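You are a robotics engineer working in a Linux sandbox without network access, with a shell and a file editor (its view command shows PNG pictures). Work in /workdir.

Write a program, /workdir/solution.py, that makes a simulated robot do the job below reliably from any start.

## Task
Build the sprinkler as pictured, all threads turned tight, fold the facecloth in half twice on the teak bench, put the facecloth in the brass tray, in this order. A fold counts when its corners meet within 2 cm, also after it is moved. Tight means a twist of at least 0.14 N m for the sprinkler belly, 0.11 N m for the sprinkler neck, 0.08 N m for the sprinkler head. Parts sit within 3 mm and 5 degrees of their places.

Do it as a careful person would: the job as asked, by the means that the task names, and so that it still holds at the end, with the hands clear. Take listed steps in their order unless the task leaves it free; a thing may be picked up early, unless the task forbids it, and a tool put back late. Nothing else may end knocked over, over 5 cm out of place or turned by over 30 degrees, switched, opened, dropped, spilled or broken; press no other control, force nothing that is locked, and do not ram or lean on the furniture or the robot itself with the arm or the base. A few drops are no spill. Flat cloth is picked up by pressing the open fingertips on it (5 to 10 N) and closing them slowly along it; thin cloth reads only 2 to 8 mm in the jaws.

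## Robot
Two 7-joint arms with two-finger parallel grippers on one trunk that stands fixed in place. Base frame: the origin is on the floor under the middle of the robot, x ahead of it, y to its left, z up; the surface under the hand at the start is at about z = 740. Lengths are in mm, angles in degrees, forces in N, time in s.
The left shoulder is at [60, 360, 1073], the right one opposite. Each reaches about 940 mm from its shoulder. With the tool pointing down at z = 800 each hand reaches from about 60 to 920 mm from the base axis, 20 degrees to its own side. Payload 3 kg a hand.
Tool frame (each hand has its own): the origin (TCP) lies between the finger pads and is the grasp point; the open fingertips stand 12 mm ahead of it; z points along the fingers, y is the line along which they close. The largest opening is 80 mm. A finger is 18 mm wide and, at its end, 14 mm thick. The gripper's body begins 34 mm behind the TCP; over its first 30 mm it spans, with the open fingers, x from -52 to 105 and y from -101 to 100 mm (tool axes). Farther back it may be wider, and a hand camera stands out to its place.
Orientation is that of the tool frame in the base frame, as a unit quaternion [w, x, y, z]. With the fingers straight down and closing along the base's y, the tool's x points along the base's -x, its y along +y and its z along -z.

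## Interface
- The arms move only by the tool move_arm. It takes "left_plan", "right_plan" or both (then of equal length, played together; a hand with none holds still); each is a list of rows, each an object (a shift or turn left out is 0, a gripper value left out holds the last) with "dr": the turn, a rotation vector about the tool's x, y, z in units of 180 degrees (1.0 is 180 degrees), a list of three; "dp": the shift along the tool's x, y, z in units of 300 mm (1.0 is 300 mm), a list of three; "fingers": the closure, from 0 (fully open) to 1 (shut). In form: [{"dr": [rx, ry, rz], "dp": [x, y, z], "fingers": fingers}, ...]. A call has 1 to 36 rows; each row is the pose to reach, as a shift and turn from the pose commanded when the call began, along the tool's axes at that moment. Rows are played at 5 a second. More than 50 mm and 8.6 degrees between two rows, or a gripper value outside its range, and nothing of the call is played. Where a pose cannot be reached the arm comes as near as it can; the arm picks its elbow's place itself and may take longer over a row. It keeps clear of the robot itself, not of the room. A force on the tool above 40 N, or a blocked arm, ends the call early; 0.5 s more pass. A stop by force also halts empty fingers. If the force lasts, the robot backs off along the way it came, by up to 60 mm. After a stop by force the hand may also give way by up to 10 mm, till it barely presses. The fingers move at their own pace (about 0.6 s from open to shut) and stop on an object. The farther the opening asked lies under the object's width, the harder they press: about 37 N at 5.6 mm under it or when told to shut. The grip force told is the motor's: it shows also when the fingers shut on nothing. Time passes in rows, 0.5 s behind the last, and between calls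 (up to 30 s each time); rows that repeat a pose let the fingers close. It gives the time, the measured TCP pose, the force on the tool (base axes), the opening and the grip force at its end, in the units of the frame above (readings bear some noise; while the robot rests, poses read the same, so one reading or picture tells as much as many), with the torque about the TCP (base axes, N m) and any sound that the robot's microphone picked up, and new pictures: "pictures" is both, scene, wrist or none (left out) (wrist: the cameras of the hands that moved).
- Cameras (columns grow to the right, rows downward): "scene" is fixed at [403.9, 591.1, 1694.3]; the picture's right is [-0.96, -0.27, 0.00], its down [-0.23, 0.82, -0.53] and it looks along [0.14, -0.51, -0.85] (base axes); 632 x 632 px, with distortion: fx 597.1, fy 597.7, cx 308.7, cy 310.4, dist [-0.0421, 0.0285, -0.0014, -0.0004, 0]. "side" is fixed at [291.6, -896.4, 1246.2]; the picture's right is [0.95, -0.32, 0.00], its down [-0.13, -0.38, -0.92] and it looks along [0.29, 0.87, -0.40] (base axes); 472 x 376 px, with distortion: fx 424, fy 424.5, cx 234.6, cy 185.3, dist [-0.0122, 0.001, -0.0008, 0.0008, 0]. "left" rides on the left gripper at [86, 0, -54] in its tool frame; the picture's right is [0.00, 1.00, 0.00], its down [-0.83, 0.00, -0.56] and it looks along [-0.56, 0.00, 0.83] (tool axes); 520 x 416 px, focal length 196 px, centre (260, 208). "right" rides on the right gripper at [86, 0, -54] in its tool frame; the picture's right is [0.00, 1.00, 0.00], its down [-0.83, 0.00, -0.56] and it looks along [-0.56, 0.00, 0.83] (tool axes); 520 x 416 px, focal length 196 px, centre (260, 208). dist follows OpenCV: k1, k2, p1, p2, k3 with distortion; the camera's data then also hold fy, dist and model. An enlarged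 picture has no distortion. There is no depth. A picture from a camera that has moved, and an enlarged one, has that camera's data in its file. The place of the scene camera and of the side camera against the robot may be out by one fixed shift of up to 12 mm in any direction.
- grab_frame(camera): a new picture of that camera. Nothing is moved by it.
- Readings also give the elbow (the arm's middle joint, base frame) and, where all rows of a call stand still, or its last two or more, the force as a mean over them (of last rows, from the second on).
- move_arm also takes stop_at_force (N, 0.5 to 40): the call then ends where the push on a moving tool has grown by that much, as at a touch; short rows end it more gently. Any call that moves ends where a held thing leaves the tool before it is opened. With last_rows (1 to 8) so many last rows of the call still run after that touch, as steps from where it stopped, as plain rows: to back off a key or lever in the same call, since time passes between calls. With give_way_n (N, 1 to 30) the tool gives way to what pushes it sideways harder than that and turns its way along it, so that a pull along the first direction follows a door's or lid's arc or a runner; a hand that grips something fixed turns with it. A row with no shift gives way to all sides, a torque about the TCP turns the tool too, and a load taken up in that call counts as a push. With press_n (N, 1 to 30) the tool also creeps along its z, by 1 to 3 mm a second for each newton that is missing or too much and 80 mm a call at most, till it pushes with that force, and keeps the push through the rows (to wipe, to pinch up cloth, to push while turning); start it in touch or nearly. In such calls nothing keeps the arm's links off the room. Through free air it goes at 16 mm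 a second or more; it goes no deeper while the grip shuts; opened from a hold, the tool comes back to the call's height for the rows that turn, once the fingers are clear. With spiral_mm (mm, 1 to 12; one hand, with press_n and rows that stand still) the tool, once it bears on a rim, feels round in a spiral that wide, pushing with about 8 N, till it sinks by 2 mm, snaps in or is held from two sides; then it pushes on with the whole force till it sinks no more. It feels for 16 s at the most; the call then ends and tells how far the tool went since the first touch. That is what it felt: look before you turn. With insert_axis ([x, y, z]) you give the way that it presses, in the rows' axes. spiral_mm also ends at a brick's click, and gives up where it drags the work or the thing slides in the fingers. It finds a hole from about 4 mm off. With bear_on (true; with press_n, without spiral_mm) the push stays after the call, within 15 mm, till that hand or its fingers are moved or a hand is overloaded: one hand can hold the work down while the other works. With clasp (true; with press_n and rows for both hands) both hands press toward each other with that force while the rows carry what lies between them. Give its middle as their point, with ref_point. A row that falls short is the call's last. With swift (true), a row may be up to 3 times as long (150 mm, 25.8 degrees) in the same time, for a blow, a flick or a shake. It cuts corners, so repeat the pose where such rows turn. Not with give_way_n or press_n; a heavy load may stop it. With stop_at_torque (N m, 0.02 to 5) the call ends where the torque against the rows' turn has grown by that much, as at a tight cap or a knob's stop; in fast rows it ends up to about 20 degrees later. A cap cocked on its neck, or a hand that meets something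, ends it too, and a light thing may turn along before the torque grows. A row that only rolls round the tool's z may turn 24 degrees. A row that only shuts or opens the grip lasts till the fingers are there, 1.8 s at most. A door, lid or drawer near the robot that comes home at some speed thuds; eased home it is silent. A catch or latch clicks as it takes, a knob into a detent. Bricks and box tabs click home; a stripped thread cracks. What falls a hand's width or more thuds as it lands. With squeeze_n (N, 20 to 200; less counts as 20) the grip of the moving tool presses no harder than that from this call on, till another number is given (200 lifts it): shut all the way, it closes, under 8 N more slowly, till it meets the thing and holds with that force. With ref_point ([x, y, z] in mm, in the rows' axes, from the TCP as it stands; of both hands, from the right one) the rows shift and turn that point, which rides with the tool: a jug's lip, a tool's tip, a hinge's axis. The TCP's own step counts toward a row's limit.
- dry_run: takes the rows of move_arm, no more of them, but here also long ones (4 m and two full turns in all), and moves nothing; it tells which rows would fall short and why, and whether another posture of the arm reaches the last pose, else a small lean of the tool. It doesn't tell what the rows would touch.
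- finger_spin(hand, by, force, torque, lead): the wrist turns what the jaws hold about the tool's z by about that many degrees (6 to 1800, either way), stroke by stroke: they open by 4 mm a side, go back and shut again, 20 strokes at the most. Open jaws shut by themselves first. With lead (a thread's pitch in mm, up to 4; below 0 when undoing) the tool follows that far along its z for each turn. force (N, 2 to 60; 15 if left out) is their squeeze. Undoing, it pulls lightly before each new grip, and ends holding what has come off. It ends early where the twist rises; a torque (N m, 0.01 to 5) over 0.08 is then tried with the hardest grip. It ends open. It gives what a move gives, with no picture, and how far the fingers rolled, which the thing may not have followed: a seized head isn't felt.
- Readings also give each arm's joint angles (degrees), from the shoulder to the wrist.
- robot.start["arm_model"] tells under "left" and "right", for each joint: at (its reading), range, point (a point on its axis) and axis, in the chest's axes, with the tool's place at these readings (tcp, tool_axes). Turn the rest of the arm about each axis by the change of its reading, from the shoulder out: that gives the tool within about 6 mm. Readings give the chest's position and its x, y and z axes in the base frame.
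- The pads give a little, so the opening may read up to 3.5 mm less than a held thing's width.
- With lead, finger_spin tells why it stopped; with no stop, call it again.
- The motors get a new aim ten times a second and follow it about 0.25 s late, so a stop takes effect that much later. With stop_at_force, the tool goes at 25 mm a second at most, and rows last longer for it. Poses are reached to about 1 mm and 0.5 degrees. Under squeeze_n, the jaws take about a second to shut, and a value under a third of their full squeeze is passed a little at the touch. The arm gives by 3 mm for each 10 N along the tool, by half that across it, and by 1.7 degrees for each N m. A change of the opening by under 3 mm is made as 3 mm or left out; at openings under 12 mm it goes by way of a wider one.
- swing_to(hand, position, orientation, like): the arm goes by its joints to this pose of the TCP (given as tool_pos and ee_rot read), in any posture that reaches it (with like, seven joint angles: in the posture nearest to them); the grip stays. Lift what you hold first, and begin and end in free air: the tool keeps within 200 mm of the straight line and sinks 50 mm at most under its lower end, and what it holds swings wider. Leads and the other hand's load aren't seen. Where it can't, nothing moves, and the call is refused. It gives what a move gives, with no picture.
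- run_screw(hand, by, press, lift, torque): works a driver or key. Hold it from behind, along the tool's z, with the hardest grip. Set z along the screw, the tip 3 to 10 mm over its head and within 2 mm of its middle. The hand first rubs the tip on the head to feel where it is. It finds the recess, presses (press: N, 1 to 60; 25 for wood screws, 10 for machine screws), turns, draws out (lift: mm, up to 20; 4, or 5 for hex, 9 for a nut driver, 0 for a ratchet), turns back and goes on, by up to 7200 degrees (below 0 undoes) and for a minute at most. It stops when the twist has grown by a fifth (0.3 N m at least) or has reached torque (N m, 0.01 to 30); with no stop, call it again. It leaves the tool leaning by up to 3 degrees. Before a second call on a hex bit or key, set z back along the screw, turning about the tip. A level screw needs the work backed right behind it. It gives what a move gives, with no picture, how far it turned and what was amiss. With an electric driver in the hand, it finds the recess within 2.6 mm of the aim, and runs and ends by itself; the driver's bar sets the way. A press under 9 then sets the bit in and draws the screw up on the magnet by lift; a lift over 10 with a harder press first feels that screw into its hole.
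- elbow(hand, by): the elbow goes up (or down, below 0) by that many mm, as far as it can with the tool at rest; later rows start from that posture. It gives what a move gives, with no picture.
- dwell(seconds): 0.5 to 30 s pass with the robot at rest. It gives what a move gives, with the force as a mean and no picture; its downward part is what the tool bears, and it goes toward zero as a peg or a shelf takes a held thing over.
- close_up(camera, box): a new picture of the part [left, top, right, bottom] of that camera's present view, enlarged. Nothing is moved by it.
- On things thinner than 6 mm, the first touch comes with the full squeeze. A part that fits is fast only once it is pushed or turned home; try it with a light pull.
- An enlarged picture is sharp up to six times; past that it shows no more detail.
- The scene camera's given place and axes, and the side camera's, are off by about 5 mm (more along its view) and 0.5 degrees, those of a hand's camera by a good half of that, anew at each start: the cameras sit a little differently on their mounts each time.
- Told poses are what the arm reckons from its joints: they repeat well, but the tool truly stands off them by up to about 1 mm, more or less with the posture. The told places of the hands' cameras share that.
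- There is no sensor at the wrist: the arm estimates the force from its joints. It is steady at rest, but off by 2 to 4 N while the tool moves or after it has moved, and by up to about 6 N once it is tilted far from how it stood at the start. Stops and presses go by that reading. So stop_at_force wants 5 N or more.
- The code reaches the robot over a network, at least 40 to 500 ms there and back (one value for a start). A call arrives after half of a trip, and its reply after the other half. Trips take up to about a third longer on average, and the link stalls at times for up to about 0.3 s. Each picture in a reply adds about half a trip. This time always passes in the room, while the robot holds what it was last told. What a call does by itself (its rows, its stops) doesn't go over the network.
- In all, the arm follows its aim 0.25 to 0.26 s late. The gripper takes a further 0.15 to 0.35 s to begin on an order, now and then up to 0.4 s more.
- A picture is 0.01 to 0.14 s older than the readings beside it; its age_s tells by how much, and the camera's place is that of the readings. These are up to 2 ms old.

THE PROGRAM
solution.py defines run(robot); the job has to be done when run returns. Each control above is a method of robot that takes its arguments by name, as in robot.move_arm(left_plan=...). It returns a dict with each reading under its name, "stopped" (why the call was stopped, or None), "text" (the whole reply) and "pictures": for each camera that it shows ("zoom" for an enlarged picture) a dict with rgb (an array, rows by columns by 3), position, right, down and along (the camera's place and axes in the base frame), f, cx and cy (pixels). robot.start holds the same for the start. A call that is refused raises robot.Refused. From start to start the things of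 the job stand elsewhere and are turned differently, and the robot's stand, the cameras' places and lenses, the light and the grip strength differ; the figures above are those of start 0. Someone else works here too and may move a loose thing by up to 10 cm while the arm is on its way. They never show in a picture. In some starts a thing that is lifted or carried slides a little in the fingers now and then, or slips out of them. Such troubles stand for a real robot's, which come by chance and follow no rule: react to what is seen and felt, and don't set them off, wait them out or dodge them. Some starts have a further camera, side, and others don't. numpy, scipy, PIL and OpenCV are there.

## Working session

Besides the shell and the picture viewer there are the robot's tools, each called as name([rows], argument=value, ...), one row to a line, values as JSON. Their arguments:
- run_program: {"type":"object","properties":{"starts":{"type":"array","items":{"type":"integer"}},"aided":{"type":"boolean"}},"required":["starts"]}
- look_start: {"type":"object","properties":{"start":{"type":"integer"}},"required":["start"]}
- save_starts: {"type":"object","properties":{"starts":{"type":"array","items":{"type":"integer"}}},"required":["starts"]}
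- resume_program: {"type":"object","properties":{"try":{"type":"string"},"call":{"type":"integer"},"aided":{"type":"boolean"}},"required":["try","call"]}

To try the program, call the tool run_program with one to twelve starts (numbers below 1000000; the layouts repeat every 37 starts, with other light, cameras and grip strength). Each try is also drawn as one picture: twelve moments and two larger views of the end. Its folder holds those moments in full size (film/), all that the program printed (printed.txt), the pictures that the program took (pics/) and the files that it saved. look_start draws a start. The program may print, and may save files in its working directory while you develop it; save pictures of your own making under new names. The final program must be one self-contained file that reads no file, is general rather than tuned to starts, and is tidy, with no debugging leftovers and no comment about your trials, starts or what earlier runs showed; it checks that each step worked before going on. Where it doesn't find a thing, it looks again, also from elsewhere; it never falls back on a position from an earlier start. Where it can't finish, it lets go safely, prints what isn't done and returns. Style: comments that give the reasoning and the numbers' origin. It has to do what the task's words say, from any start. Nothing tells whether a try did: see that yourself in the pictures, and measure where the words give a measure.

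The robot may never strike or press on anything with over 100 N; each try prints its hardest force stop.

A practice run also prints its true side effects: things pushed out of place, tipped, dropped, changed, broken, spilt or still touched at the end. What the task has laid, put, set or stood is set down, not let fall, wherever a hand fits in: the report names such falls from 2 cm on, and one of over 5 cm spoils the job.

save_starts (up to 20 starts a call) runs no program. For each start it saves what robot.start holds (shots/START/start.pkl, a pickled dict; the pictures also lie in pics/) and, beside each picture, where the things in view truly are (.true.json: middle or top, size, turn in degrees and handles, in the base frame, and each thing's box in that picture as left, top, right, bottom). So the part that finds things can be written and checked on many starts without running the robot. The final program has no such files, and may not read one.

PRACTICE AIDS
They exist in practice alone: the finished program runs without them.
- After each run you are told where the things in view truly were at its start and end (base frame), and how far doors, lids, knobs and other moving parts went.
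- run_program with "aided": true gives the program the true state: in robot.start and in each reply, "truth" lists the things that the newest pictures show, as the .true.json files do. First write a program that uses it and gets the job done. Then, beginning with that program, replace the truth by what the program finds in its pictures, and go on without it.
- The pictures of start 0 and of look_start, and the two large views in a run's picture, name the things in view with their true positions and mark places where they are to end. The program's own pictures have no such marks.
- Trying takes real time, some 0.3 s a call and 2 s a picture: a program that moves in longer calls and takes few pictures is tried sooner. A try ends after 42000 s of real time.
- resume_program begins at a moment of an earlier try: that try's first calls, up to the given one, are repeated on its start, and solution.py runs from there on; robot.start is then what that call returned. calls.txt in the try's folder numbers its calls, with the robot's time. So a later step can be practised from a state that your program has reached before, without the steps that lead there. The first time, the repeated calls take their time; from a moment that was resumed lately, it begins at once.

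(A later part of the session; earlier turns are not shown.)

```bash
cd /workdir && cat eg.py && cat e14.py && cat ef.py && cat e13.py && cat dev.py
```

```text
def jaws(tip,yaw,side,opening,tilt):
    pose=pose_at((0,0,0),yaw,0,side*tilt)
    return shifted(pose,tip-axes_of(pose)@[0,side*opening/2,12])
class F2(Folder):
    watch=None
    def see(s,tag,frame):
        if s.watch is not None:
            s.eyes.closer('left',np.array([s.watch+d for d in ([90,0,70],[-70,0,70],[90,0,-15],[-70,0,-15])]))
            if 'facecloth' not in SPY.truth: true_corners()
            C=np.array(SPY.truth['facecloth']['own_corners'],float)
        else: C=true_corners('','right')
        C=((C-frame.start)@frame.axes.T)[s.order]; log('   S',tag,C[0].round(),(C[1:]-C[0]).round(),'spread',spatial.distance.pdist(C[:,:2]).max().round())
    def path(s,tip,yaw,side,inward,v):
        os=np.linspace(v['opening'],v['end'],int((v['opening']-v['end'])/3.5)+1)
        tilt=lambda o:min(np.degrees(np.arcsin(v['H']/(o+14))),v['most'])
        return os,np.array([jaws(tip-heading(inward)*(1-v['share'])*(v['opening']-o)/2,yaw,side,o,tilt(o)) for o in os])
    def scoop(s,point,inward,yaw,v):
        arms=s.arms; side=np.sign(axes_of(pose_at(point,yaw))[:,1]@heading(inward))
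        tip=point+UP*v['H']+heading(inward)*(v['opening']-v['clear'])
        os,P=s.path(tip,yaw,side,inward,v)
        arms.move('right',shifted(P[0],UP*60),opening=v['opening'])
        arms.feel('right',shifted(P[0],UP*1))
        arms.grip(['right'],v['opening'],press_n=v['push'])
        off=arms.pose('right')-P[0]; P=P+off
        rows=arms.rows('right',np.vstack([P[[0]],P[:-1],P[[-1]*5]]))
        for r,o in zip(rows,np.r_[os[1:],os[-1]-4,os[-1]-8,[0]*4]): r['fingers']=closure(o)
        ok=arms.play({'right':rows},press_n=v['push'])
        if not ok: arms.grip(['right'],0)
        log('  scooped',ok,'off',off,'end',arms.pose('right')-P[-1],'w',arms.width('right'))
        return tip,side
    def unscoop(s,tip,yaw,side,inward,v):
        arms=s.arms; os,P=s.path(tip,yaw,side,inward,v); os,P=os[::-1],P[::-1]
        rows=arms.rows('right',np.vstack([P[[0]],P,P[[-1]]]))
        for r,o in zip(rows,np.r_[os[1:],os[-1],os[-1],os[-1]]): r['fingers']=closure(o)
        arms.play({'right':rows})
    def carry2(s,pad,place,floor,v):
        arms=s.arms; across=v['across']; nose=v.get('nose'); skew=v.get('skew',0)
        log('V',v)
        pad=s.inspect(pad,4*CLOTH_THICK+v.get('from',0)); s.see('before',pad); L=CLOTH_LONG/2+(45 if skew else 0)+v.get('swing',0)
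        def line(e,more=0):
            p=e.at(s.L if nose else s.inset0(across),across); return Edge(p,p+L*heading(e.yaw+180*bool(nose)-skew-more))
        src,dst=line(pad),line(place,v.get('swing',0)); turn=90-180*bool(nose)
        tip,side=s.scoop(src.start+UP*v.get('from',0),src.yaw,wrap(src.yaw+turn),v)
        s.see('scooped',pad)
        a0=v['opening']-v['clear']-(1-v['share'])*(v['opening']-v['end'])/2; hang=L-a0; tl=min(np.degrees(np.arcsin(v['H']/(v['end']+14))),v['most'])
        J=lambda e,a,h,t=tl:jaws(e.at(a,0,h),wrap(e.yaw+turn),side,v['end'],t); T=-v['over']; D=v['drag']
        arms.move('right',J(src,a0+12,55),J(src,a0+hang-60,hang+20),J(src,a0+hang-40,hang+60),stride=12)
        s.see('lifted',pad)
        arms.move('right',J(dst,L+10+D,hang+80,0 if T<0 else T),J(dst,L+10+D,hang+50,T),stride=25)
        arms.move('right',J(dst,L+D,hang+20,T),J(dst,L-50+D*0.7,hang-20,T),stride=15)
        arms.move('right',J(dst,a0+40+D*0.4,floor+75,max(T,-20)),J(dst,a0+25,floor+50,0 if T<0 else T),J(dst,a0,floor+v['H']+v['above']),stride=12)
        s.see('down',place)
        s.unscoop(dst.at(v['opening']-v['clear'],0,floor+v['H']+v['above']),wrap(dst.yaw+turn),side,dst.yaw,v)
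        arms.move('right',shifted(arms.pose('right'),UP*35),pose_at(place.at(100,70,130),place.yaw+90),stride=15)
        s.see('after',place)
        return place
    def inspect(s,edge,height):
        width=CLOTH_SHORT/2
        s.arms.move('right',pose_at(edge.at(edge.length/2+30,width/2,180),edge.yaw+90,5),opening=WIDE_OPEN)
        view=s.eyes.closer('right',edge.at([-40,edge.length+40],[[-40],[width+40]]).reshape(-1,3))
        c,full=measure_piece(view,edge,width,height); log('  piece',c.round())
        e=Edge(edge.at(*c[0]),edge.at(*c[1])); s.L=e.length; s.c2=(edge.at(*c[2])-e.start)@e.axes.T
        return e
    def inset0(s,across): return s.c2[0]*across/s.c2[1]
def resumed(R,watch=True):
    R.grab_frame(camera='scene'); A=Arms(R); E=Eyes(A); T=dict(R.truth)
    if 'leaflet' not in T: T['leaflet']=dict(centre=[T['board']['centre'][0]+400,T['board']['centre'][1],0],yaw=-90)
    room=true_room(A,T); F=F2(A,E,room); F.calibrated=True
    A.yaw_near['right']=70
    C=true_corners(); a=C[:,2].argmin(); F.order=[a,a^1,3-(a^1),3-a]
    return F,C[a]
def tray_place(F):
    t=F.room.layout.tray; a=t.centre+np.array([-100,70])@t.axes; return Edge(a,a+198*t.axes[0])
def watch_from(F,edge,along=20):
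    F.watch=edge.at(along,30)
    F.go('left',pose_at(edge.at(along-20,-200,200),edge.yaw-90,-20)); F.arms.move('left',pose_at(edge.at(along-20,-170,55),edge.yaw-90,-25))
BASE=dict(opening=70,clear=5,end=17,H=16.5,most=18,share=1,push=10,across=70,above=2,drag=0,over=-18)
@guarded
def run(R):
    F,c=resumed(R); pad=Edge(c,c+198*heading(-20)); straighten(F.arms,F.room,'right',25); place=tray_place(F)
    v=dict(across=24,swing=25,above=5,opening=66)
    F.carry2(pad,place,4,{**BASE,**v})
    F.carry2(place,place,4,{**BASE,**v,'from':4})
def probe(tag,o):
    if tag in('tail','piece','corner','trail','third') and 'facecloth' in SPY.truth: C=np.array(SPY.truth['facecloth']['own_corners'],float)
    else:
        try: C=true_corners('','scene' if tag in('stretched','steep') else 'right')
        except KeyError: return
    if tag=='corner': k=norm(C-o.tip).argmin(); log('   corner',o.tip[:2],o.way,o.clear,'T',k,(C[k]-o.tip).round()); return
    d=spatial.distance.squareform(spatial.distance.pdist(C[:,:2])); t=SPY.truth['facecloth']
    log('   T',tag,((C-o.start)@o.axes.T).round(),'max',d.max().round(),'open',t['lies_open'],'top',t['top_z']-BENCH)
def dev_folder(R):
    A=Arms(R); E=Eyes(A); T=dict(R.truth)
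    if 'leaflet' not in T: T['leaflet']=dict(centre=[T['board']['centre'][0]+400,T['board']['centre'][1],0],yaw=-90)
    room=true_room(A,T); foot=room.parts['foot']=stack_at(np.array(T['foot']['centre']),0)
    views=[]; spot=at_height(foot.centre+[-60,150,0],1040); b=bearing(foot.centre-spot)
    for d in (-25,25):
        A.move('left',pose_at(spot,b+d)); views.append(E.closer('left',foot.envelope(18)))
    m=np.zeros(6); align(views,foot,(0,0,0,0),(12,8,6,4,3,2,1.5,1,0.7,0.7),m); E.mount['left']=m
    return Folder(A,E,room)
def attempts(F,n,rest=lambda F,span:F.put_in_tray(F.fold_across(F.fold_lengthwise(span)))):
    for _ in range(n):
        try: rest(F,F.spread_out()); log('DONE'); return True
        except Mishap as m: print('Facecloth:',m)
        finally: F.attempt+=1
@guarded
def run(R):
    F=dev_folder(R); attempts(F,2); attempts(F,3); F.let_go()


# ---- dev hooks
import builtins, pickle, time
SPY=None
def fmt(a):
    if isinstance(a,Part):
        t=SPY.truth.get(a.shape.name) if SPY else None
        e=' err%s/%d'%(fmt(a.at(SH0[a.shape.name].height/2)-t['centre']),t['tilt']) if t else ''
        return '%s%s t%.0f az%.0f%s'%(a.shape.name,fmt(a.centre.round()),a.tilt,bearing(a.axis),e)
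    if isinstance(a,(np.ndarray,list,tuple)): return '['+' '.join(fmt(x) for x in a)+']'
    if isinstance(a,(float,np.floating)): return ('%.2f'%a if abs(a)<1 else '%.1f'%a).rstrip('0').rstrip('.')
    return str(a)
SH0={s.name:s for s in (FOOT,BELLY,THIMBLE,NECK,COLLAR,HEAD)}
def log(*a):
    with open('log.txt','a') as f: builtins.print('%4.0f'%(SPY.t if SPY else 0),'#%d'%(SPY.n if SPY else 0),*map(fmt,a),file=f)
def print(*a):
    log('PRINT',*a); builtins.print(*a)
def extra(r):
    std=('time_s','left_','right_','chest','left joints','right joints','stops so far','head pan','hardest press')
    return [l[:200] for l in r['text'].split('\n') if not l.startswith(std)]
class Spy:
    def __init__(s,robot):
        global SPY; SPY=s
        s.robot=robot; s.start=robot.start; s.Refused=robot.Refused; s.truth={}; s.shots=[]; s.moves=[]; s.tag=''; s.t=0; s.n=0; s.w=80; s.note(robot.start)
    def note(s,r):
        s.t=r.get('time_s') or s.t; s.w={h:r.get(h+'_grip_width') for h in HANDS} if r.get('left_grip_width') is not None else s.w
        for t in r.get('truth') or []: s.truth[t['name'].split()[-1] if t['name']!='towel tray' else 'towel']=t
    def __getattr__(s,name):
        f=getattr(s.robot,name)
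        def call(**kw):
            r=f(**kw); s.note(r); s.n+=1
            if name in('grab_frame','close_up'):
                for p in r['pictures'].values():
                    s.shots.append((s.n,{k:v for k,v in p.items() if k!='rgb'},dict(s.truth),s.w.get(kw['camera'],80)))
            elif name!='dry_run':
                s.moves.append((s.n,name,kw,{k:v for k,v in r.items() if k not in('pictures','truth')}))
                e=[x for x in extra(r) if 'changed by as much' not in x and x.strip()]
                if e: log('   !',e)
            return r
        return call
    def dump(s): pickle.dump(s.shots,open('shots.pkl','wb')); pickle.dump(({k:v for k,v in s.start.items() if k!='pictures'},s.moves),open('moves.pkl','wb'))
def guarded(f):
    def run(robot):
        R=Spy(robot)
        try: f(R)
        except Exception:
            import traceback; log(traceback.format_exc())
        finally: R.dump()
    return run
def true_room(A,T):
    L=Layout.__new__(Layout); b=T['board']; t=T['tray']; l=T['leaflet']; B=T['bench']['top']
    L.board=Oblong(b['centre'],b['yaw']+90,BOARD_SIZE); L.tray=Oblong(t['centre'],t['yaw']+90,TRAY_SIZE)
    L.leaflet=Oblong(np.array(l['centre'])-83*heading(l['yaw']+90),l['yaw']+90,(30,420)); L.front=B[0]-399; L.wall=B[1]+650
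    room=Room(L,A.chain); room.parts['foot']=stack_at(np.array(T['foot']['centre']),5)
    return room
def true_corners(tag='',camera='scene'):
    SPY.truth.pop('facecloth',None)
    for c in (camera,'right','left'):
        SPY.grab_frame(camera=c)
        if 'facecloth' in SPY.truth: break
    t=SPY.truth['facecloth']; C=np.array(t['own_corners'],float)
    if tag: log(tag,C.round(),'open',t['lies_open'],'top',t['top_z'])
    return C
HEAPS=np.array([[704,-246,515,-354],[684,-247,483,-332],[725,-187,582,-333],[737,-280,624,-464],[649,-425,464,-555],[651,-269,481,-411],[630,-316,434,-398],[771,-332,567,-401],[662,-291,469,-396],[814,-305,614,-367],[679,-233,563,-405],[587,-252,380,-331],[612,-318,495,-483],[701,-219,527,-353],[646,-187,477,-335],[635,-211,490,-341],[603,-316,468,-459],[609,-222,429,-343],[666,-256,469,-328],[687,-291,504,-419],[729,-224,544,-341],[755,-194,563,-284],[718,-334,538,-450],[616,-169,452,-315],[733,-302,622,-501],[670,-261,484,-370],[592,-218,425,-359],[631,-246,483,-403],[731,-375,546,-491],[688,-211,517,-330],[621,-198,430,-288],[665,-201,556,-398],[627,-328,454,-451],[684,-203,540,-345],[735,-326,571,-472],[774,-217,584,-333],[764,-239,589,-365]])
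def layout_index(C): return int(norm(HEAPS-np.r_[C[1][:2],C[3][:2]]).argmin())
```

```bash
cd /workdir && cat src/00_head.py src/08_chain.py src/10_arms.py src/20_view.py
```

```text
"""Builds the sprinkler, folds the facecloth twice and lays it in the brass tray.

Lengths are in mm, angles in degrees, forces in N, all in the robot's base frame.
"""
import copy
import itertools
from collections import namedtuple

import cv2
import numpy as np
from scipy import ndimage, optimize, spatial
from scipy.spatial.transform import Rotation

BENCH = 740.0  # height of the bench top, as the task gives it
UP = np.array([0.0, 0.0, 1.0])


class Mishap(Exception):
    """A step did not turn out as planned; the caller looks again and has another go."""


# ---------------------------------------------------------------- geometry
# A pose is [x, y, z, yaw, pitch, roll]. With all angles 0 the fingers point down, close along
# the base's y, and the hand's camera is on the robot's side. Yaw is the hand's heading; it is
# never wrapped, so that it also tells how far the wrist is wound. A positive pitch leans the
# hand's body toward its heading and raises the camera.
FINGERS_DOWN = np.diag([-1.0, 1.0, -1.0])


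def pose_at(point, yaw=0.0, pitch=0.0, roll=0.0):
    return np.array([*point, yaw, pitch, roll], float)


def axes_of(pose):
    """The tool's x, y and z as columns; also for an array of poses."""
    return Rotation.from_euler('ZYX', pose[..., 3:], degrees=True).as_matrix() @ FINGERS_DOWN


def shifted(pose, shift):
    return pose + np.r_[shift, 0.0, 0.0, 0.0]


def backed(pose, distance):
    """The pose drawn back along its own fingers."""
    return shifted(pose, -distance * axes_of(pose)[:, 2])


def at_height(thing, z):
    """A point or a pose, brought to another height."""
    return np.r_[thing[:2], z, thing[3:]]


def norm(v):
    return np.linalg.norm(v, axis=-1)


def unit(v):
    return v / np.maximum(norm(v), 1e-9)[..., None]


def heading(degrees):
    angle = np.radians(degrees)
    return np.stack([np.cos(angle), np.sin(angle), 0 * angle], -1)


def bearing(v):
    return np.degrees(np.arctan2(v[1], v[0]))


def wrap(degrees):
    return (degrees + 180) % 360 - 180


def steps_through(ways, stride=40.0, turn=8.0):
    """Cuts the legs between waypoints into even steps. Each waypoint has one pose a hand."""
    steps = []
    for a, b in zip(ways, ways[1:]):
        d = np.atleast_2d(b - a)
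        count = int(np.ceil(max(norm(d[:, :3]).max() / stride,
                                (norm(d[:, 3:5]) + np.abs(d[:, 5])).max() / turn, 1)))
        steps += [a + (b - a) * k / count for k in range(1, count + 1)]
    return np.array(steps)


# ---------------------------------------------------------------- the arms' joints and links
# Balls that fill the links, measured from pictures: the joint that they count from (0 is the
# shoulder's), two (joint's axis, distance) steps from it, and the radius. The forearm bows out
# to one side of the wrist.
LINK_BALLS = [
    (2, (2, 50), (3, 0), 62), (3, (3, 55), (4, 0), 58), (3, (3, -55), (4, 0), 58),  # elbow
    (4, (4, 310), (5, 0), 60), (4, (4, 230), (5, 0), 60), (4, (4, 160), (5, -50), 50),  # forearm
    (4, (4, 85), (5, -85), 42), (4, (4, 0), (5, -82), 54), (4, (4, 0), (5, -30), 54),
    (4, (4, 0), (5, 8), 52), (6, (6, 140), (5, 0), 52), (6, (6, 90), (5, 0), 50),  # wrist
    (6, (6, 35), (5, 0), 52)]


class Chain:
    """One arm's kinematics, from the model that the robot tells. Angles are in degrees."""

    def __init__(self, start, hand):
        model = start['arm_model'][hand]
        chest, turn = np.array(start['chest position']), np.array(start['chest axes'])
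        self.mirror = 1 if hand == 'left' else -1  # the right arm is the left one's mirror image
        self.told = np.array(model['at'], float)
        self.low, self.high = np.array(model['range'], float).T
        self.points = chest + np.array([*model['point'], model['tcp']]) @ turn
        self.axes = unit(np.array(model['axis']) @ turn)
        self.tool = (np.array(model['tool_axes']) @ turn).T

    def forward(self, joints):
        """A point on each joint's axis and, last, the TCP; the joints' axes; the tool's axes."""
        turns = Rotation.from_rotvec(self.axes * (joints - self.told)[:, None], degrees=True).as_matrix()
        points, axes, turn = self.points.copy(), self.axes.copy(), np.eye(3)
        for k in range(7):
            axes[k] = turn @ self.axes[k]
            turn = turn @ turns[k]
            points[k + 1] = points[k] + turn @ (self.points[k + 1] - self.points[k])
        return points, axes, turn @ self.tool

    def track(self, joints, poses):
        """The joints at each of these near poses, or None if one is out of reach.

        The robot, too, turns its joints as little as it can, which sets where the elbow goes.
        """
        postures = []
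        low, high = np.minimum(self.low + 3, joints - 1), np.maximum(self.high - 3, joints + 1)
        for pose, wanted in zip(poses, axes_of(poses)):
            for _ in range(6):
                points, axes, tool = self.forward(joints)
                miss = np.r_[(pose[:3] - points[7]) / 300, np.cross(tool.T, wanted.T).sum(0) / 2]
                if norm(miss) < 0.005:
                    break
                slopes = np.c_[np.cross(axes, points[7] - points[:7]) / 300, axes]
                step = slopes @ np.linalg.solve(slopes.T @ slopes + 1e-4 * np.eye(6), miss)
                joints = joints + np.degrees(step)
            if norm(miss) > 0.005 or (joints < low).any() or (joints > high).any():
                return None
            postures.append(joints)
        return postures

    def balls(self, joints):
        """The links as balls: their centres and radii."""
        points, axes, _ = self.forward(joints)
        centres = [points[joint] + self.mirror * (axes[first] * far + axes[second] * aside)
                   for joint, (first, far), (second, aside), _ in LINK_BALLS]
        return np.array(centres), np.array([ball[3] for ball in LINK_BALLS])


# ---------------------------------------------------------------- the arms
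HANDS = ('left', 'right')
WIDE_OPEN = 80.0
GIVE = 0.3  # mm that the arm gives along the tool for each newton, as the task gives it


def closure(opening):
    return float(np.clip(1 - opening / WIDE_OPEN, 0, 1))


class Arms:
    """Moves the hands by poses in the base frame and keeps the newest readings."""

    def __init__(self, robot):
        self.robot = robot
        self.reply = robot.start
        self.yaw_near = dict.fromkeys(HANDS, 0.0)
        self.chain = {hand: Chain(robot.start, hand) for hand in HANDS}

    def pose(self, hand):
        w, x, y, z = self.reply[hand + '_ee_rot']
        turn = Rotation.from_quat([x, y, z, w]) * Rotation.from_matrix(FINGERS_DOWN)
        yaw, pitch, roll = turn.as_euler('ZYX', degrees=True)
        yaw = self.yaw_near[hand] + wrap(yaw - self.yaw_near[hand])
        return pose_at(self.reply[hand + '_tool_pos'], yaw, pitch, roll)

    def joints(self, hand):
        return np.array(self.reply[hand + '_joint angles'], float)

    def width(self, hand):
        return self.reply[hand + '_grip_width']

    def push(self, hand):
        """How hard the tool presses along its fingers."""
        return -axes_of(self.pose(hand))[:, 2] @ self.reply[hand + '_contact_force']

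    def rows(self, hand, poses, opening=None):
        """Poses as rows of move_arm, which count from the present pose along the tool's axes."""
        now = self.pose(hand)
        axes = axes_of(now)
        shifts = (poses[:, :3] - now[:3]) @ axes / 300
        turns = Rotation.from_matrix(axes.T @ axes_of(poses)).as_rotvec() / np.pi
        for before, turn in zip(turns, turns[1:]):
            if norm(turn - before) > 1:  # past half a turn a rotation vector flips over
                turn -= 2 * unit(turn)
        grip = {} if opening is None else {'fingers': closure(opening)}
        return [{'dp': p.tolist(), 'dr': r.tolist(), **grip} for p, r in zip(shifts, turns)]

    def play(self, plans, **options):
        """One call of move_arm. Returns whether it ran to its end."""
        self.reply = self.robot.move_arm(**{hand + '_plan': rows for hand, rows in plans.items()},
                                         **options)
        return not self.reply['stopped']

    def glide(self, ways, opening=None, stride=40.0, turn=8.0, **options):
        """Takes one hand or both through their waypoints. Returns whether they got there."""
        hands = list(ways)
        points = np.array([[self.pose(hand), *ways[hand]] for hand in hands]).swapaxes(0, 1)
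        steps = steps_through(points, stride, turn)
        for first in range(0, len(steps), 36):
            part = steps[first:first + 36]
            plans = {hand: self.rows(hand, part[:, k], opening) for k, hand in enumerate(hands)}
            self.yaw_near.update({hand: part[len(part) // 2, k, 3] for k, hand in enumerate(hands)})
            if not self.play(plans, **options):
                return False
            # A row out of reach ends the call without a stop being told.
            miss = np.array([self.pose(hand) for hand in hands]) - part[-1]
            if norm(miss[:, :3]).max() > 12 or np.abs(miss[:, 4]).max() > 4:
                return False
        return True

    def move_all(self, ways, **options):
        if not self.glide(ways, **options):
            raise Mishap(self.reply['stopped'] or 'a pose was out of reach')

    def move(self, hand, *ways, **options):
        self.move_all({hand: ways}, **options)

    def settle(self, hand, pose):
        """Moves, then makes up for what the arm fell short by."""
        self.move(hand, pose)
        if norm((self.pose(hand) - pose)[:3]) > 0.3:
            self.move(hand, pose)

    def feel(self, hand, *ways, stride=5.0):
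        """Moves slowly and stops at a touch. Returns whether something was touched."""
        # The force reads up to 4 N off in motion, so 6 N is the lightest sure touch.
        return not self.glide({hand: ways}, stride=stride, stop_at_force=6)

    def grip(self, hands, opening, **options):
        self.play({hand: [{'fingers': closure(opening)}] * 3 for hand in hands}, **options)

    def advance(self, hand, distance):
        """Shifts the tool along its fingers, or back for a distance below 0."""
        count = int(abs(distance) // 30) + 1
        return self.play({hand: [{'dp': [0, 0, distance * k / count / 300]}
                                 for k in range(1, count + 1)]})

    def roll(self, hand, angle, pace=22.0, **options):
        """Turns a hand that points down about its fingers; above 0 is clockwise from above."""
        count = int(np.ceil(abs(angle) / pace))
        self.yaw_near[hand] = self.pose(hand)[3] - angle / 2
        return self.play({hand: [{'dr': [0, 0, angle * k / count / 180]}
                                 for k in range(1, count + 1)]}, **options)

    def ease(self, hand):
        """Takes back the push that a pressing call leaves on."""
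        self.advance(hand, -GIVE * max(self.push(hand) - 1, 0))

    def raise_elbow(self, hand):
        """Move by move the elbow drifts to one side; this brings it back over the arm."""
        points = self.chain[hand].forward(self.joints(hand))[0]
        if abs((points[3] - points[0]) @ unit(np.cross(points[4] - points[0], UP))) > 60:
            self.reply = self.robot.elbow(hand=hand, by=100)

    def unwind(self, hand):
        """Takes the posture that the arm had at the start; the hand stays where it is."""
        self.raise_elbow(hand)
        self.reply = self.robot.swing_to(
            hand=hand, position=self.reply[hand + '_tool_pos'],
            orientation=self.reply[hand + '_ee_rot'], like=self.chain[hand].told.tolist())

    def reaches(self, hand, *ways):
        """Whether the arm could follow these waypoints from its present posture."""
        steps = steps_through([self.pose(hand), *ways], stride=400, turn=45)
        reply = self.robot.dry_run(**{hand + '_plan': self.rows(hand, steps[:36])})
        return 'short' not in reply['text']


# ---------------------------------------------------------------- pictures
# The hands' cameras as the task gives them: place and axes in the tool frame, size and lens.
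CAMERA_PLACE = np.array([86.0, 0.0, -54.0])
CAMERA_AXES = np.array([[0, 1, 0], [-0.8267, 0, -0.5626], [-0.5626, 0, 0.8267]]).T
CAMERA_SIZE = np.array([520.0, 416.0])
CAMERA_F = 196.0


def hand_blocks(opening):
    """The hand as boxes in the tool frame, each by its lowest and its highest corner.

    Finger tips and body are the task's figures; the rest was measured from pictures.
    """
    blocks = [((-33, -101, -100), (33, 101, -34)),  # body
              ((-52, -45, -100), (98, 45, -45)), ((0, -45, -100), (105, 45, -57)),  # the camera
              ((-86, -24, -158), (0, 24, -105))]  # the handle on the wrist
    for side in (-1, 1):
        for wide, thick, back, front in ((9, 14, -12, 12), (11, 27, -34, -10)):
            y = sorted((side * opening / 2, side * (opening / 2 + thick)))
            blocks.append(((-wide, y[0], back), (wide, y[1], front)))
    return np.array(blocks, float)


def sample(image, pixels):
    """The image at fractional pixels, given in an array of any shape."""
    flat = pixels.reshape(-1, 2).astype(np.float32)
    rows = -(-len(flat) // 4096)  # cv2.remap takes no side over 32767
    grid = np.resize(flat, (rows, min(len(flat), 4096), 2))
    values = cv2.remap(image, grid, None, cv2.INTER_LINEAR, borderMode=cv2.BORDER_REPLICATE)
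    depth = image.shape[2:]
    return values.reshape(-1, *depth)[:len(flat)].reshape(pixels.shape[:-1] + depth)


class View:
    """A picture of a hand's camera with its geometry. Pixel centres lie on whole numbers."""

    def __init__(self, picture, mount, opening):
        self.rgb = picture['rgb']
        self.told_place = np.array(picture['position'], float)
        self.told_axes = np.array([picture['right'], picture['down'], picture['along']], float).T
        self.f = picture['f']
        self.centre = np.array([picture['cx'], picture['cy']]) - 0.5
        self.remount(mount)
        smooth = cv2.GaussianBlur(self.rgb.astype(np.float32), (0, 0), 0.9)
        # Brightness counts less than hue for edges: polished metal is full of highlights.
        self.lab = cv2.cvtColor(smooth / 255, cv2.COLOR_RGB2Lab) * np.float32([0.7, 1, 1])
        # Ratios of the channels do not change with the light's strength; 8 tames dark grain.
        red, green, blue = np.log(smooth + 8).transpose(2, 0, 1)
        self.hue = np.dstack([red - green, blue - green])
        self.light = green
        self.free = self.past_the_hand(opening)

    def past_the_hand(self, opening):
        """1 where the picture shows the room and 0 where the hand's own fingers or body are."""
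        free = np.ones(self.rgb.shape[:2], np.uint8)
        blocks = hand_blocks(opening) + np.array([-2.5, 2.5])[:, None]
        for block in np.delete(blocks, [1, 2, 3], axis=0):
            local = (np.array(list(itertools.product(*block.T))) - CAMERA_PLACE) @ CAMERA_AXES
            pixels = self.centre + self.f * local[:, :2] / np.maximum(local[:, 2:], 5.0)
            cv2.fillConvexPoly(free, cv2.convexHull(pixels.astype(np.int32)), 0)
        free[[0, -1]] = free[:, [0, -1]] = 0
        return free

    def remount(self, mount):
        """Corrects the told pose by a shift (mm) and a turn (radians) in the camera's axes."""
        self.place = self.told_place + self.told_axes @ mount[:3]
        self.axes = self.told_axes @ Rotation.from_rotvec(mount[3:]).as_matrix()

    def project(self, points):
        local = (points - self.place) @ self.axes
        return self.centre + self.f * local[..., :2] / np.maximum(local[..., 2:], 1.0)

    def rays(self, pixels):
        flat = (pixels - self.centre) / self.f
        return unit(flat @ self.axes[:, :2].T + self.axes[:, 2])

    def on_level(self, pixels, z):
        rays = self.rays(pixels)
        return self.place + rays * (z - self.place[2]) / np.minimum(rays[..., 2:], -1e-3)

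    def shows(self, pixels):
        return sample(self.free, pixels) > 0

    def scale(self, point):
        """Pixels to the mm at that point."""
        return self.f / ((point - self.place) @ self.axes[:, 2])


class Eyes:
    """Takes pictures with the hands' cameras."""

    def __init__(self, arms):
        self.arms = arms
        self.mount = {hand: np.zeros(6) for hand in HANDS}

    def whole(self, hand):
        picture = self.arms.robot.grab_frame(camera=hand)['pictures'][hand]
        return View(picture, self.mount[hand], self.arms.width(hand))

    def closer(self, hand, points, tiles=1):
        """An enlarged picture that holds these points, put together from tiles by tiles."""
        pose = self.arms.pose(hand)
        local = ((points - pose[:3]) @ axes_of(pose) - CAMERA_PLACE) @ CAMERA_AXES
        pixels = CAMERA_SIZE / 2 + CAMERA_F * local[:, :2] / np.maximum(local[:, 2:], 1.0)
        # Past six times a picture shows no more. Sizes of 10 by 8 keep the tiles on whole pixels.
        share = np.clip((np.ptp(pixels, axis=0) / CAMERA_SIZE).max(), 1 / 6, 1)
        tile = np.array([10, 8]) * min(np.ceil(share * 52 / tiles), 52 // tiles)
        corner = (pixels.min(0) + pixels.max(0) - tile * tiles) / 2
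        corner = np.clip(corner, 0, CAMERA_SIZE - tile * tiles).round()
        pictures = [[self.arms.robot.close_up(
            camera=hand, box=[*map(float, corner + tile * (i, j)), *map(float, corner + tile * (i + 1, j + 1))]
        )['pictures']['zoom'] for i in range(tiles)] for j in range(tiles)]
        rgb = np.vstack([np.hstack([picture['rgb'] for picture in row]) for row in pictures])
        return View({**pictures[0][0], 'rgb': rgb}, self.mount[hand], self.arms.width(hand))
```

```bash
cd /workdir && cat src/50_room.py src/70_cloth.py && cat tools/reach.py tools/folds.py tools/seq.py tools/ed.py
```

```text
# ---------------------------------------------------------------- keeping clear
SHOULDER = {'left': np.array([60.0, 360.0, 1073.0]), 'right': np.array([60.0, -360.0, 1073.0])}
WRIST_BACK = 207.0  # from the TCP to the wrist's joint, by the arm's model
WOUND_UP, UNWOUND = 95.0, -150.0  # yaws, counted from the arm's heading, short of joint 7's ends


def arm_heading(hand, point):
    return bearing(point[:3] - SHOULDER[hand])


def in_reach(hand, pose):
    """A quick rule, drawn from dry runs, for the poses that an arm takes without changing posture."""
    wrist = backed(pose, WRIST_BACK)[:3]
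    return (290 < norm(wrist - SHOULDER[hand]) < 725
            and UNWOUND - 8 < pose[3] - arm_heading(hand, wrist) < WOUND_UP + 8)


def block_gap(pose, opening, points):
    """The least distance from the hand to these points."""
    blocks = hand_blocks(opening)
    local = ((points - pose[:3]) @ axes_of(pose))[:, None]
    local = local[norm(local[:, 0] - [0, 0, -50]) < 165]
    return norm(np.maximum(np.maximum(blocks[:, 0] - local, local - blocks[:, 1]), 0)).min(initial=40)


def block_corners(pose, opening):
    blocks = hand_blocks(opening)
    corners = blocks[:, list(itertools.product((0, 1), repeat=3)), [0, 1, 2]].reshape(-1, 3)
    return pose[:3] + corners @ axes_of(pose).T


Stance = namedtuple('Stance', 'hand pose joints')
Route = namedtuple('Route', 'ways end')


def stance(arms, hand):
    return Stance(hand, arms.pose(hand), arms.joints(hand))


class Room:
    """The things on the bench, for the hands and the arms to keep clear of."""

    def __init__(self, layout, chains):
        self.layout, self.chains = layout, chains
        self.solids = layout.solids()
        self.parts = {}  # by name; the foot stands for all that is built on it

    def others(self, name):
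        return [part for key, part in self.parts.items() if key != name]

    def obstacles(self, but=None):
        return np.vstack([self.solids] + [part.surface() for part in self.others(but)])

    def ball_gap(self, centres, radii, points):
        """The least distance from these balls to the points, the wall and the ground."""
        gaps = [spatial.distance.cdist(centres, points).min(1), self.layout.wall - centres[:, 1],
                centres[:, 2] - self.layout.floor(centres)]
        return (np.min(gaps, axis=0) - radii).min()

    def gap(self, pose, opening, points, load=None):
        """The hand's least distance to the points and the wall; below 0 if it is too low."""
        corners = block_corners(pose, opening)
        if (corners[:, 2] < self.layout.floor(corners) + 1).any():
            return -1.0
        gaps = [block_gap(pose, opening, points), self.layout.wall - 10 - corners[:, 1].max()]
        if load:
            gaps.append(self.ball_gap(load.centre[None], load.shape.reach, points))
        return min(gaps)

    def lets_in(self, hand, pose, opening, points, margin):
        """Whether the hand can come to this pose both from above and along its fingers."""
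        way = [pose, *(backed(pose, d) for d in (20, 45, 70)),
               *(shifted(start, UP * d) for start in (pose, backed(pose, 60)) for d in (30, 70, 120))]
        return all(in_reach(hand, stage) for stage in way[:4]) and all(
            self.gap(stage, opening, points) >= margin for stage in way)

    def trace(self, start, ways, points):
        """The stance after these waypoints, if the joints get there and the links stay clear."""
        chain = self.chains[start.hand]
        postures = chain.track(start.joints, steps_through([start.pose, *ways], turn=12))
        # An arm that is nearer than 15 mm to something already may at least move away.
        margin = min(15, self.ball_gap(*chain.balls(start.joints), points) - 3)
        if postures and all(self.ball_gap(*chain.balls(q), points) > margin for q in postures[::-1]):
            return Stance(start.hand, ways[-1], postures[-1])
        return None

    def route(self, start, goal, opening, load=None):
        """The lowest way up, across and down to a pose that is clear, or None."""
        points = self.obstacles(load and load.shape.name)

        def crossings():
            for z in start.pose[2] + np.arange(0, 330, 30):
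                first, last = at_height(start.pose, z), at_height(goal, max(z, goal[2]))
                upright = [np.r_[pose[:4], 0, 0] for pose in (first, last)]
                for ways in ([first, last], [first, *upright, last]):
                    if all(self.gap(pose, opening, points, load and load.carried(start.pose, pose)) > 18
                           for pose in steps_through(ways, stride=25, turn=12)):
                        yield ways

        for ways in itertools.islice(crossings(), 5):
            end = self.trace(start, [*ways, goal], points)
            if end:
                return Route(ways, end)
        return None


def straighten(arms, room, hand, beyond=50):
    """Move by move the shoulder's joints wind up against each other; this undoes it in time."""
    if np.abs(arms.joints(hand)[[0, 2]]).max() > beyond:
        # Here the upper arm stands upright, so those joints turn back without moving the hand.
        travel(arms, room, hand, pose_at(SHOULDER[hand] + [530, 0, 20]))
        arms.unwind(hand)
        log('  unwound', arms.joints(hand), arms.pose(hand))


LOOSE_TOP = BOARD_TOP + NECK.height + 30  # under this the TCP may meet a thing that was moved


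def travel(arms, room, hand, goal, opening=None, load=None):
    """Takes the hand up, across and down to a pose."""
    widest = max(arms.width(hand), opening or 0)
    route = room.route(stance(arms, hand), goal, widest, load)
    if not route:
        arms.raise_elbow(hand)
        route = room.route(stance(arms, hand), goal, widest, load)
    if not route:
        raise Mishap('there was no clear way')
    first, *ways = route.ways
    if first[2] > arms.pose(hand)[2] + 1:
        arms.move(hand, first)
    arms.move(hand, *ways, at_height(goal, np.clip(LOOSE_TOP, goal[2], ways[-1][2])), opening=opening)
    if arms.pose(hand)[2] > goal[2] + 2 and arms.feel(hand, goal):
        raise Mishap('something was in the way')


# ---------------------------------------------------------------- the facecloth in pictures
CLOTH_LONG, CLOTH_SHORT, CLOTH_THICK = 397.0, 280.0, 5.0  # measured from pictures
HEM_HUE = np.array([-0.22, 0.33])

Corner = namedtuple('Corner', 'tip way clear')  # `way` is the bearing that the tip points along


def cloth_measure(view):
    """Above 0 on the cloth, pink or white; below 0 on teak, brass, the floor and the green table."""
    red, blue = tint(view).transpose(2, 0, 1)
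    return np.clip(np.minimum(blue - 0.22 - 0.55 * np.maximum(red + 0.1, 0), red + 0.36) / 0.035, -1, 1)


def pink_measure(view):
    """Above 0 on the pink alone, even against the red floor; 0 where glare leaves no hue."""
    red, blue = view.hue.transpose(2, 0, 1)
    pink = np.clip(np.minimum(red + blue - 0.28, 2 * blue + 0.25) / 0.12, -1, 1)
    return np.where(view.rgb[..., 0] > 250, np.maximum(pink, 0), pink)


def largest_patch(mask):
    labels = ndimage.label(ndimage.binary_opening(mask, iterations=2))[0]
    return labels == np.bincount(labels.ravel(), minlength=2)[1:].argmax() + 1


def wedge(first, last, size):
    """Weights, on a grid of 1.5 mm, just inside and just outside the angle between two bearings."""
    near = Chart([-45] * 2, [46] * 2, 1.5).points(0.0)
    outside = (near @ np.transpose([heading(first - 90), heading(last + 90)])).max(-1)
    weight = np.abs(outside) * np.exp(-0.5 * ((outside / 3.5) ** 2 + (norm(near) / size) ** 2))
    return [np.float32(part / part.sum()) for part in (weight * (outside < 0), weight * (outside > 0))]


def find_corner(view, chart, allowed, ways, white=0.0):
    """The clearest right angle in the outline of cloth that lies flat on the bench.

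    `white` is the weight given to a white hem in the corner: a fold can look like a corner too.
    """
    level = BENCH + CLOTH_THICK / 2
    drawn = chart.draw([view], cloth_measure, level)
    hem = chart.draw([view], lambda view: likeness(tint(view), HEM_HUE), level)
    corners = []
    for way in ways:
        inner, outer = wedge(way + 135, way + 225, 22)
        clear = cv2.filter2D(drawn, -1, (inner - outer) / 2)
        score = allowed * (clear + white * cv2.filter2D(hem, -1, inner)) / (1 + white / 2)
        i, j = np.unravel_index(score.argmax(), score.shape)
        corners.append(Corner(np.array([chart.x[i], chart.y[j], BENCH]), way, score[i, j]))
    return max(corners, key=lambda corner: corner.clear)


class Edge:
    """A straight edge on the bench, with axes along it, across it to its right, and up."""

    def __init__(self, start, end):
        self.start, self.length = at_height(start, BENCH), norm((end - start)[:2])
        self.yaw = bearing(end - start)
        self.axes = np.array([heading(self.yaw), heading(self.yaw - 90), UP])

    def at(self, along, across, height=0.0):
        return self.start + np.stack(np.broadcast_arrays(along, across, height), -1) @ self.axes


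def stripe_shown(view, corner):
    """How much white shows in the middle of the long edge that runs off to a corner's left.

    The stripe ends there, unless another part of the cloth lies over it.
    """
    edge = Edge(corner.tip, corner.tip + heading(corner.way + 135))
    pixels = view.project(edge.at(*np.mgrid[155:235, -45:-2], CLOTH_THICK))
    return (sample(np.float32(likeness(tint(view), HEM_HUE)), pixels) * view.shows(pixels)).mean()


def measure_piece(view, edge, width, height):
    """The four corners of the folded cloth that lies along an edge, and how well it fills them.

    The corners come as (along, across): both on the edge's own side, then both on the other.
    """
    along, across = np.mgrid[-50:edge.length + 50:1.0, -50:width + 50:1.0]
    pixels = view.project(edge.at(along, across, height))
    cloth = largest_patch(sample(np.float32(cloth_measure(view)), pixels) * view.shows(pixels) > 0)
    if cloth.sum() < edge.length * width / 2:
        raise Mishap('the cloth was not where it had been laid')
    cells = np.c_[along[cloth], across[cloth]]
    corners = []
    for way in np.array([(-1, -1), (1, -1), (-1, 1), (1, 1)]):
        # Each corner is where the two edges near it meet; its very tip may be round.
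        outward = cells * way
        near = outward[(outward > outward[outward.sum(1).argmax()] - 45).all(1)]
        corners.append(np.percentile(near, 99, axis=0) * way)
    corners = np.array(corners)
    return corners, len(cells) / cv2.contourArea(np.float32(corners[[0, 1, 3, 2]]))
# offline: runs the Folder's choreography on a fake robot that only tracks the joints. usage: reach.py [layouts] [D along]
exec(open('/workdir/tools/lay.py').read().split("if __name__")[0])
def probe(*a): pass
def log(*a): pass
DA=float(sys.argv[2]) if len(sys.argv)>2 else 50
class FA:
    def __init__(s,room):
        s.room=room; s.chain=CH; s.p={h:pose_at(S0[h+'_tool_pos']) for h in HANDS}; s.q={h:CH[h].told.copy() for h in HANDS}; s.w={h:80 for h in HANDS}; s.robot=s; s.worst={}; s.pts=room.obstacles(); s.tag=''; s.reply={h+k:0 for h in HANDS for k in('_finger_force','_contact_force')}
    def dwell(s,**k): pass
    def pose(s,h): return s.p[h].copy()
    def joints(s,h): return s.q[h]
    def width(s,h): return s.w[h]
    def note(s,k,v):
        import inspect
        if v<s.worst.get(k,(1e9,))[0]: s.worst[k]=(round(v),'/'.join([f.function for f in inspect.stack(0) if f.function in dir(Folder) and f.function not in('go','spread_out')][:2]),*s.p['left'][:3].round().astype(int).tolist(),*s.p['right'][:3].round().astype(int).tolist())
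    def glide(s,ways,**k):
        if 'stop_at_force' in k:
            a=np.array([s.p[h] for h in HANDS]); b=np.array([ways[h][0] for h in HANDS]); d0=norm((a[0]-a[1])[:3]); d1=norm((b[0]-b[1])[:3]); t=(d1-40-d0)/(d1-d0)
            s.move_all({h:[p] for h,p in zip(HANDS,a+(b-a)*t)}); return False
        s.move_all(ways); return True
    def move_all(s,ways,opening=None,**k):
        hands=list(ways); pts=np.array([[s.p[h],*ways[h]] for h in hands]).swapaxes(0,1)
        for st in steps_through(pts,40,10):
            for h,p in zip(hands,st):
                q=CH[h].track(s.q[h],p[None])
                if q is None: s.note('FAIL '+h,-norm(backed(p,207)[:3]-SHOULDER[h])); s.worst['q']=(0,s.q[h].round().tolist(),p.round().tolist())
                else: s.q[h]=q[0]
                s.p[h]=p; s.note('reach '+h,800-norm(backed(p,207)[:3]-SHOULDER[h]))
                s.note('link',s.room.ball_gap(*CH[h].balls(s.q[h]),s.pts))
                if p[2]>800: s.note('hand',s.room.gap(p,40,s.pts))
            B=[CH[h].balls(s.q[h]) for h in HANDS]
            B=[(np.vstack([c,s.p[h][:3]+np.array([[0,-65,-65],[0,65,-65],[65,0,-70]])@axes_of(s.p[h]).T]),np.r_[r,42,42,45]) for (c,r),h in zip(B,HANDS)]
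            s.note('arms',(spatial.distance.cdist(B[0][0],B[1][0])-B[0][1][:,None]-B[1][1]).min())
    def move(s,h,*w,**k): s.move_all({h:w},**k)
    def feel(s,h,*w,**k): s.move(h,*[at_height(x,max(x[2],755)) for x in w]); return False
    def grip(s,*a,**k): pass
    def raise_elbow(s,h):
        c=CH[h]; P=c.forward(s.q[h])[0]; z0=P[3][2]
        if abs((P[3]-P[0])@unit(np.cross(P[4]-P[0],UP)))<=60: return
        for _ in range(200):
            P,ax,_=c.forward(s.q[h]); J=np.c_[np.cross(ax,P[7]-P[:7])/300,ax].T; n=np.linalg.svd(J)[2][-1]
            g=(np.cross(ax[:3],P[3]-P[:3])[:,2])@n[:3]; q=c.track(s.q[h]+np.sign(g)*n*1.5,s.p[h][None])
            if not q or c.forward(q[0])[0][3][2]<=P[3][2] or P[3][2]>z0+100: break
            s.q[h]=q[0]
    def play(s,*a,**k): return True
    def unwind(s,h): s.q[h]=CH[h].track(CH[h].told,steps_through([pose_at(S0[h+'_tool_pos']),s.p[h]]))[-1]
def check(*a): pass
def stripe_shown(*a): return 1
WAY=float(sys.argv[3]) if len(sys.argv)>3 else -135
class F2(Folder):
    def holds(s,h): return False
    def pinch(s,h,*a): s.arms.w[h]=a[2].least+1; Folder.pinch(s,h,*a); return True
    def find_tail(s,*k): return s.strip_edge(),0
    def pick_up(s):
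        straighten(s.arms,s.room,'right',25)
        s.go('right',pose_at((s.front+300,s.end+230,1100),pitch=15)); s.take_corner('right',Corner(np.array([s.front+350,s.end+200,740]),36,1),[130]); s.arms.move('right',leaned('right',pose_at((s.front+310,s.end+170,1260),s.arms.pose('right')[3])))
        s.k=getattr(s,'k',0)+1; return Corner(0,WAY+s.arms.pose('right')[3],1) if s.k>1 else None
    def inspect(s,edge,h):
        try: Folder.inspect(s,edge,h)
        except AttributeError: pass
        return edge
    def corner_near(s,h,spot,reach,ways): return Corner(s.trail_line().at(DA,100) if reach==150 else spot,np.mean(ways),1)
class FE:
    def closer(s,*a): return None
    def whole(s,*a): return None
for k in (map(int,sys.argv[1].split(',')) if len(sys.argv)>1 and sys.argv[1]!='all' else range(37)):
    R=ROOMS[k]; A=FA(R); F=F2(A,FE(),R); find_tray=lambda v:R.layout.tray; F.calibrated=True
    try:
        F.put_in_tray(F.fold_across(F.fold_lengthwise(F.spread_out()))); F.let_go()
    except Mishap as e:
        import traceback; print('MISHAP',e,[f.name for f in traceback.extract_tb(e.__traceback__)][1:])
    lim={'reach left':15,'reach right':15,'link':40,'hand':28,'arms':50}
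    print(k,{a:b for a,b in A.worst.items() if b[0]<lim.get(a,1)})
# folds.py RUN: truth of strip, pad and tray for each finished cycle. Corners as near-low, near-top, far-top, far-low.
import sys,glob,re,numpy as np
def arr(s): return np.array([float(x) if x not in('-','') else 0 for x in re.sub(r'[\[\]]','',s).split(' ')])
def spread(C): return np.linalg.norm(C[:,None,:2]-C[None,:,:2],axis=-1).max()
f=lambda v:'(%3.0f,%3.0f)'%(v[0],v[1])
for d in sorted(glob.glob(f'/workdir/runs/{sys.argv[1]}_start*')):
    T=[];order=None
    for l in open(d+'/log.txt'):
        m=re.match(r'\s*(\d+) #(\d+)\s+(.*)',l)
        if not m: continue
        n,t=m[2],m[3]
        if t.startswith('T tail'):
            C=arr(re.search(r'\[\[.*\]\]',t)[0]).reshape(4,3); low=np.argsort(C[:,2])[:2]; a,b=low[np.argsort(C[low,0])]; order=[a,a^1,b^1,b]; T=[]; W=[]
        elif t.startswith('pinched') and order: W.append(t.split()[7])
        elif t.startswith('T piece'): T.append((n,arr(re.search(r'\[\[.*\]\]',t)[0]).reshape(4,3)[order],list(W))); W=[]
        elif t.startswith(('DONE','PRINT')) and T:
            S=T[0][1]; out=f"{d.split('start')[1]:>3} {''.join(map(str,order))} #{T[0][0]:>3} n{f(S[1]-S[0])} f{f(S[2]-S[3])}"
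            last=None
            for n,C,w in T[1:]:
                if abs(C[3,0]-C[0,0])>200: continue
                if last is not None and np.abs((C-C[0])-(last-last[0])).max()<3 and not w: continue
                out+=f" | {'/'.join(w)} #{n} "+''.join(f(C[k]-C[0]) for k in(1,2,3))+' %2.0f'%spread(C); last=C
            print(out); T=[]
# seq.py RUN [starts]: one compact line per attempt
import sys,glob,re,numpy as np
def arr(s): return np.array([float(x) if x not in('-','') else 0 for x in re.sub(r'[\[\]]','',s).split(' ')])
for d in sorted(glob.glob(f'/workdir/runs/{sys.argv[1]}_start*')):
    if sys.argv[2:] and d.split('start')[1] not in sys.argv[2:]: continue
    print('==',d.split('/')[-1]); out=''
    for l in open(d+'/log.txt'):
        m=re.match(r'\s*(\d+) #(\d+)\s+(.*)',l)
        if not m: out+=' TB:'+l.strip()[:80]; continue
        n,t=m[2],m[3]
        if t.startswith('heap'): out+=f' #{n} H%s/%s'%(t.split()[-1],t.split()[-3])
        elif t.startswith('corner') and ' T ' in t:
            k,e=re.search(r'T (\d) (\[.*\])',t).groups(); e=np.linalg.norm(arr(e)[:2]); out+=f' c{k}'+(f'({e:.0f})' if e>9 else '')
        elif t.startswith('pinched'): w=t.split(); out+=f' {w[1][0].upper()}{w[7]}'
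        elif t.startswith('trailing'): w=re.sub(r'[\[\]]','',t).split(); out+=' trail(%.0f,%.0f,%s)'%(float(w[1]),float(w[2]),w[5])
        elif t.startswith('third'): w=re.sub(r'[\[\]]','',t).split(); out+=f' #{n} 3rd(%.0f,%.0f,%s,s%s)'%(float(w[1]),float(w[2]),w[5],w[7])
        elif t.startswith('stretched'): out+=' span%.0f'%float(t.split()[2])
        elif t.startswith('tail'): w=re.sub(r'[\[\]]','',t).split(); out+=' t(%.0f,%.0f|%.0f|%s,%s)'%(float(w[2]),float(w[5]),float(w[7]),w[10][1:],w[11][1:])
        elif t.startswith('piece'): out+=' P'
        elif t.startswith('!'): out+=f' !#{n}'+re.sub(r'hand out of reach, approached as far as the arm can|the commanded pose is now the measured one','',t[2:])[:75]
        elif t.startswith(('PRINT','DONE')): print(out,'=>',t.replace('PRINT Facecloth: ',''),m[1]+'s'); out=''
    if out: print(out)
def edit(f,*pairs):
    s=open(f).read()
    for a,b in pairs:
        assert s.count(a)==1,(f,s.count(a),a); s=s.replace(a,b)
    open(f,'w').write(s)
def block(f,start,end,new):
    s=open(f).read(); i=s.index(start); j=s.index(end,i) if end else len(s); open(f,'w').write(s[:i]+new+s[j:])
```

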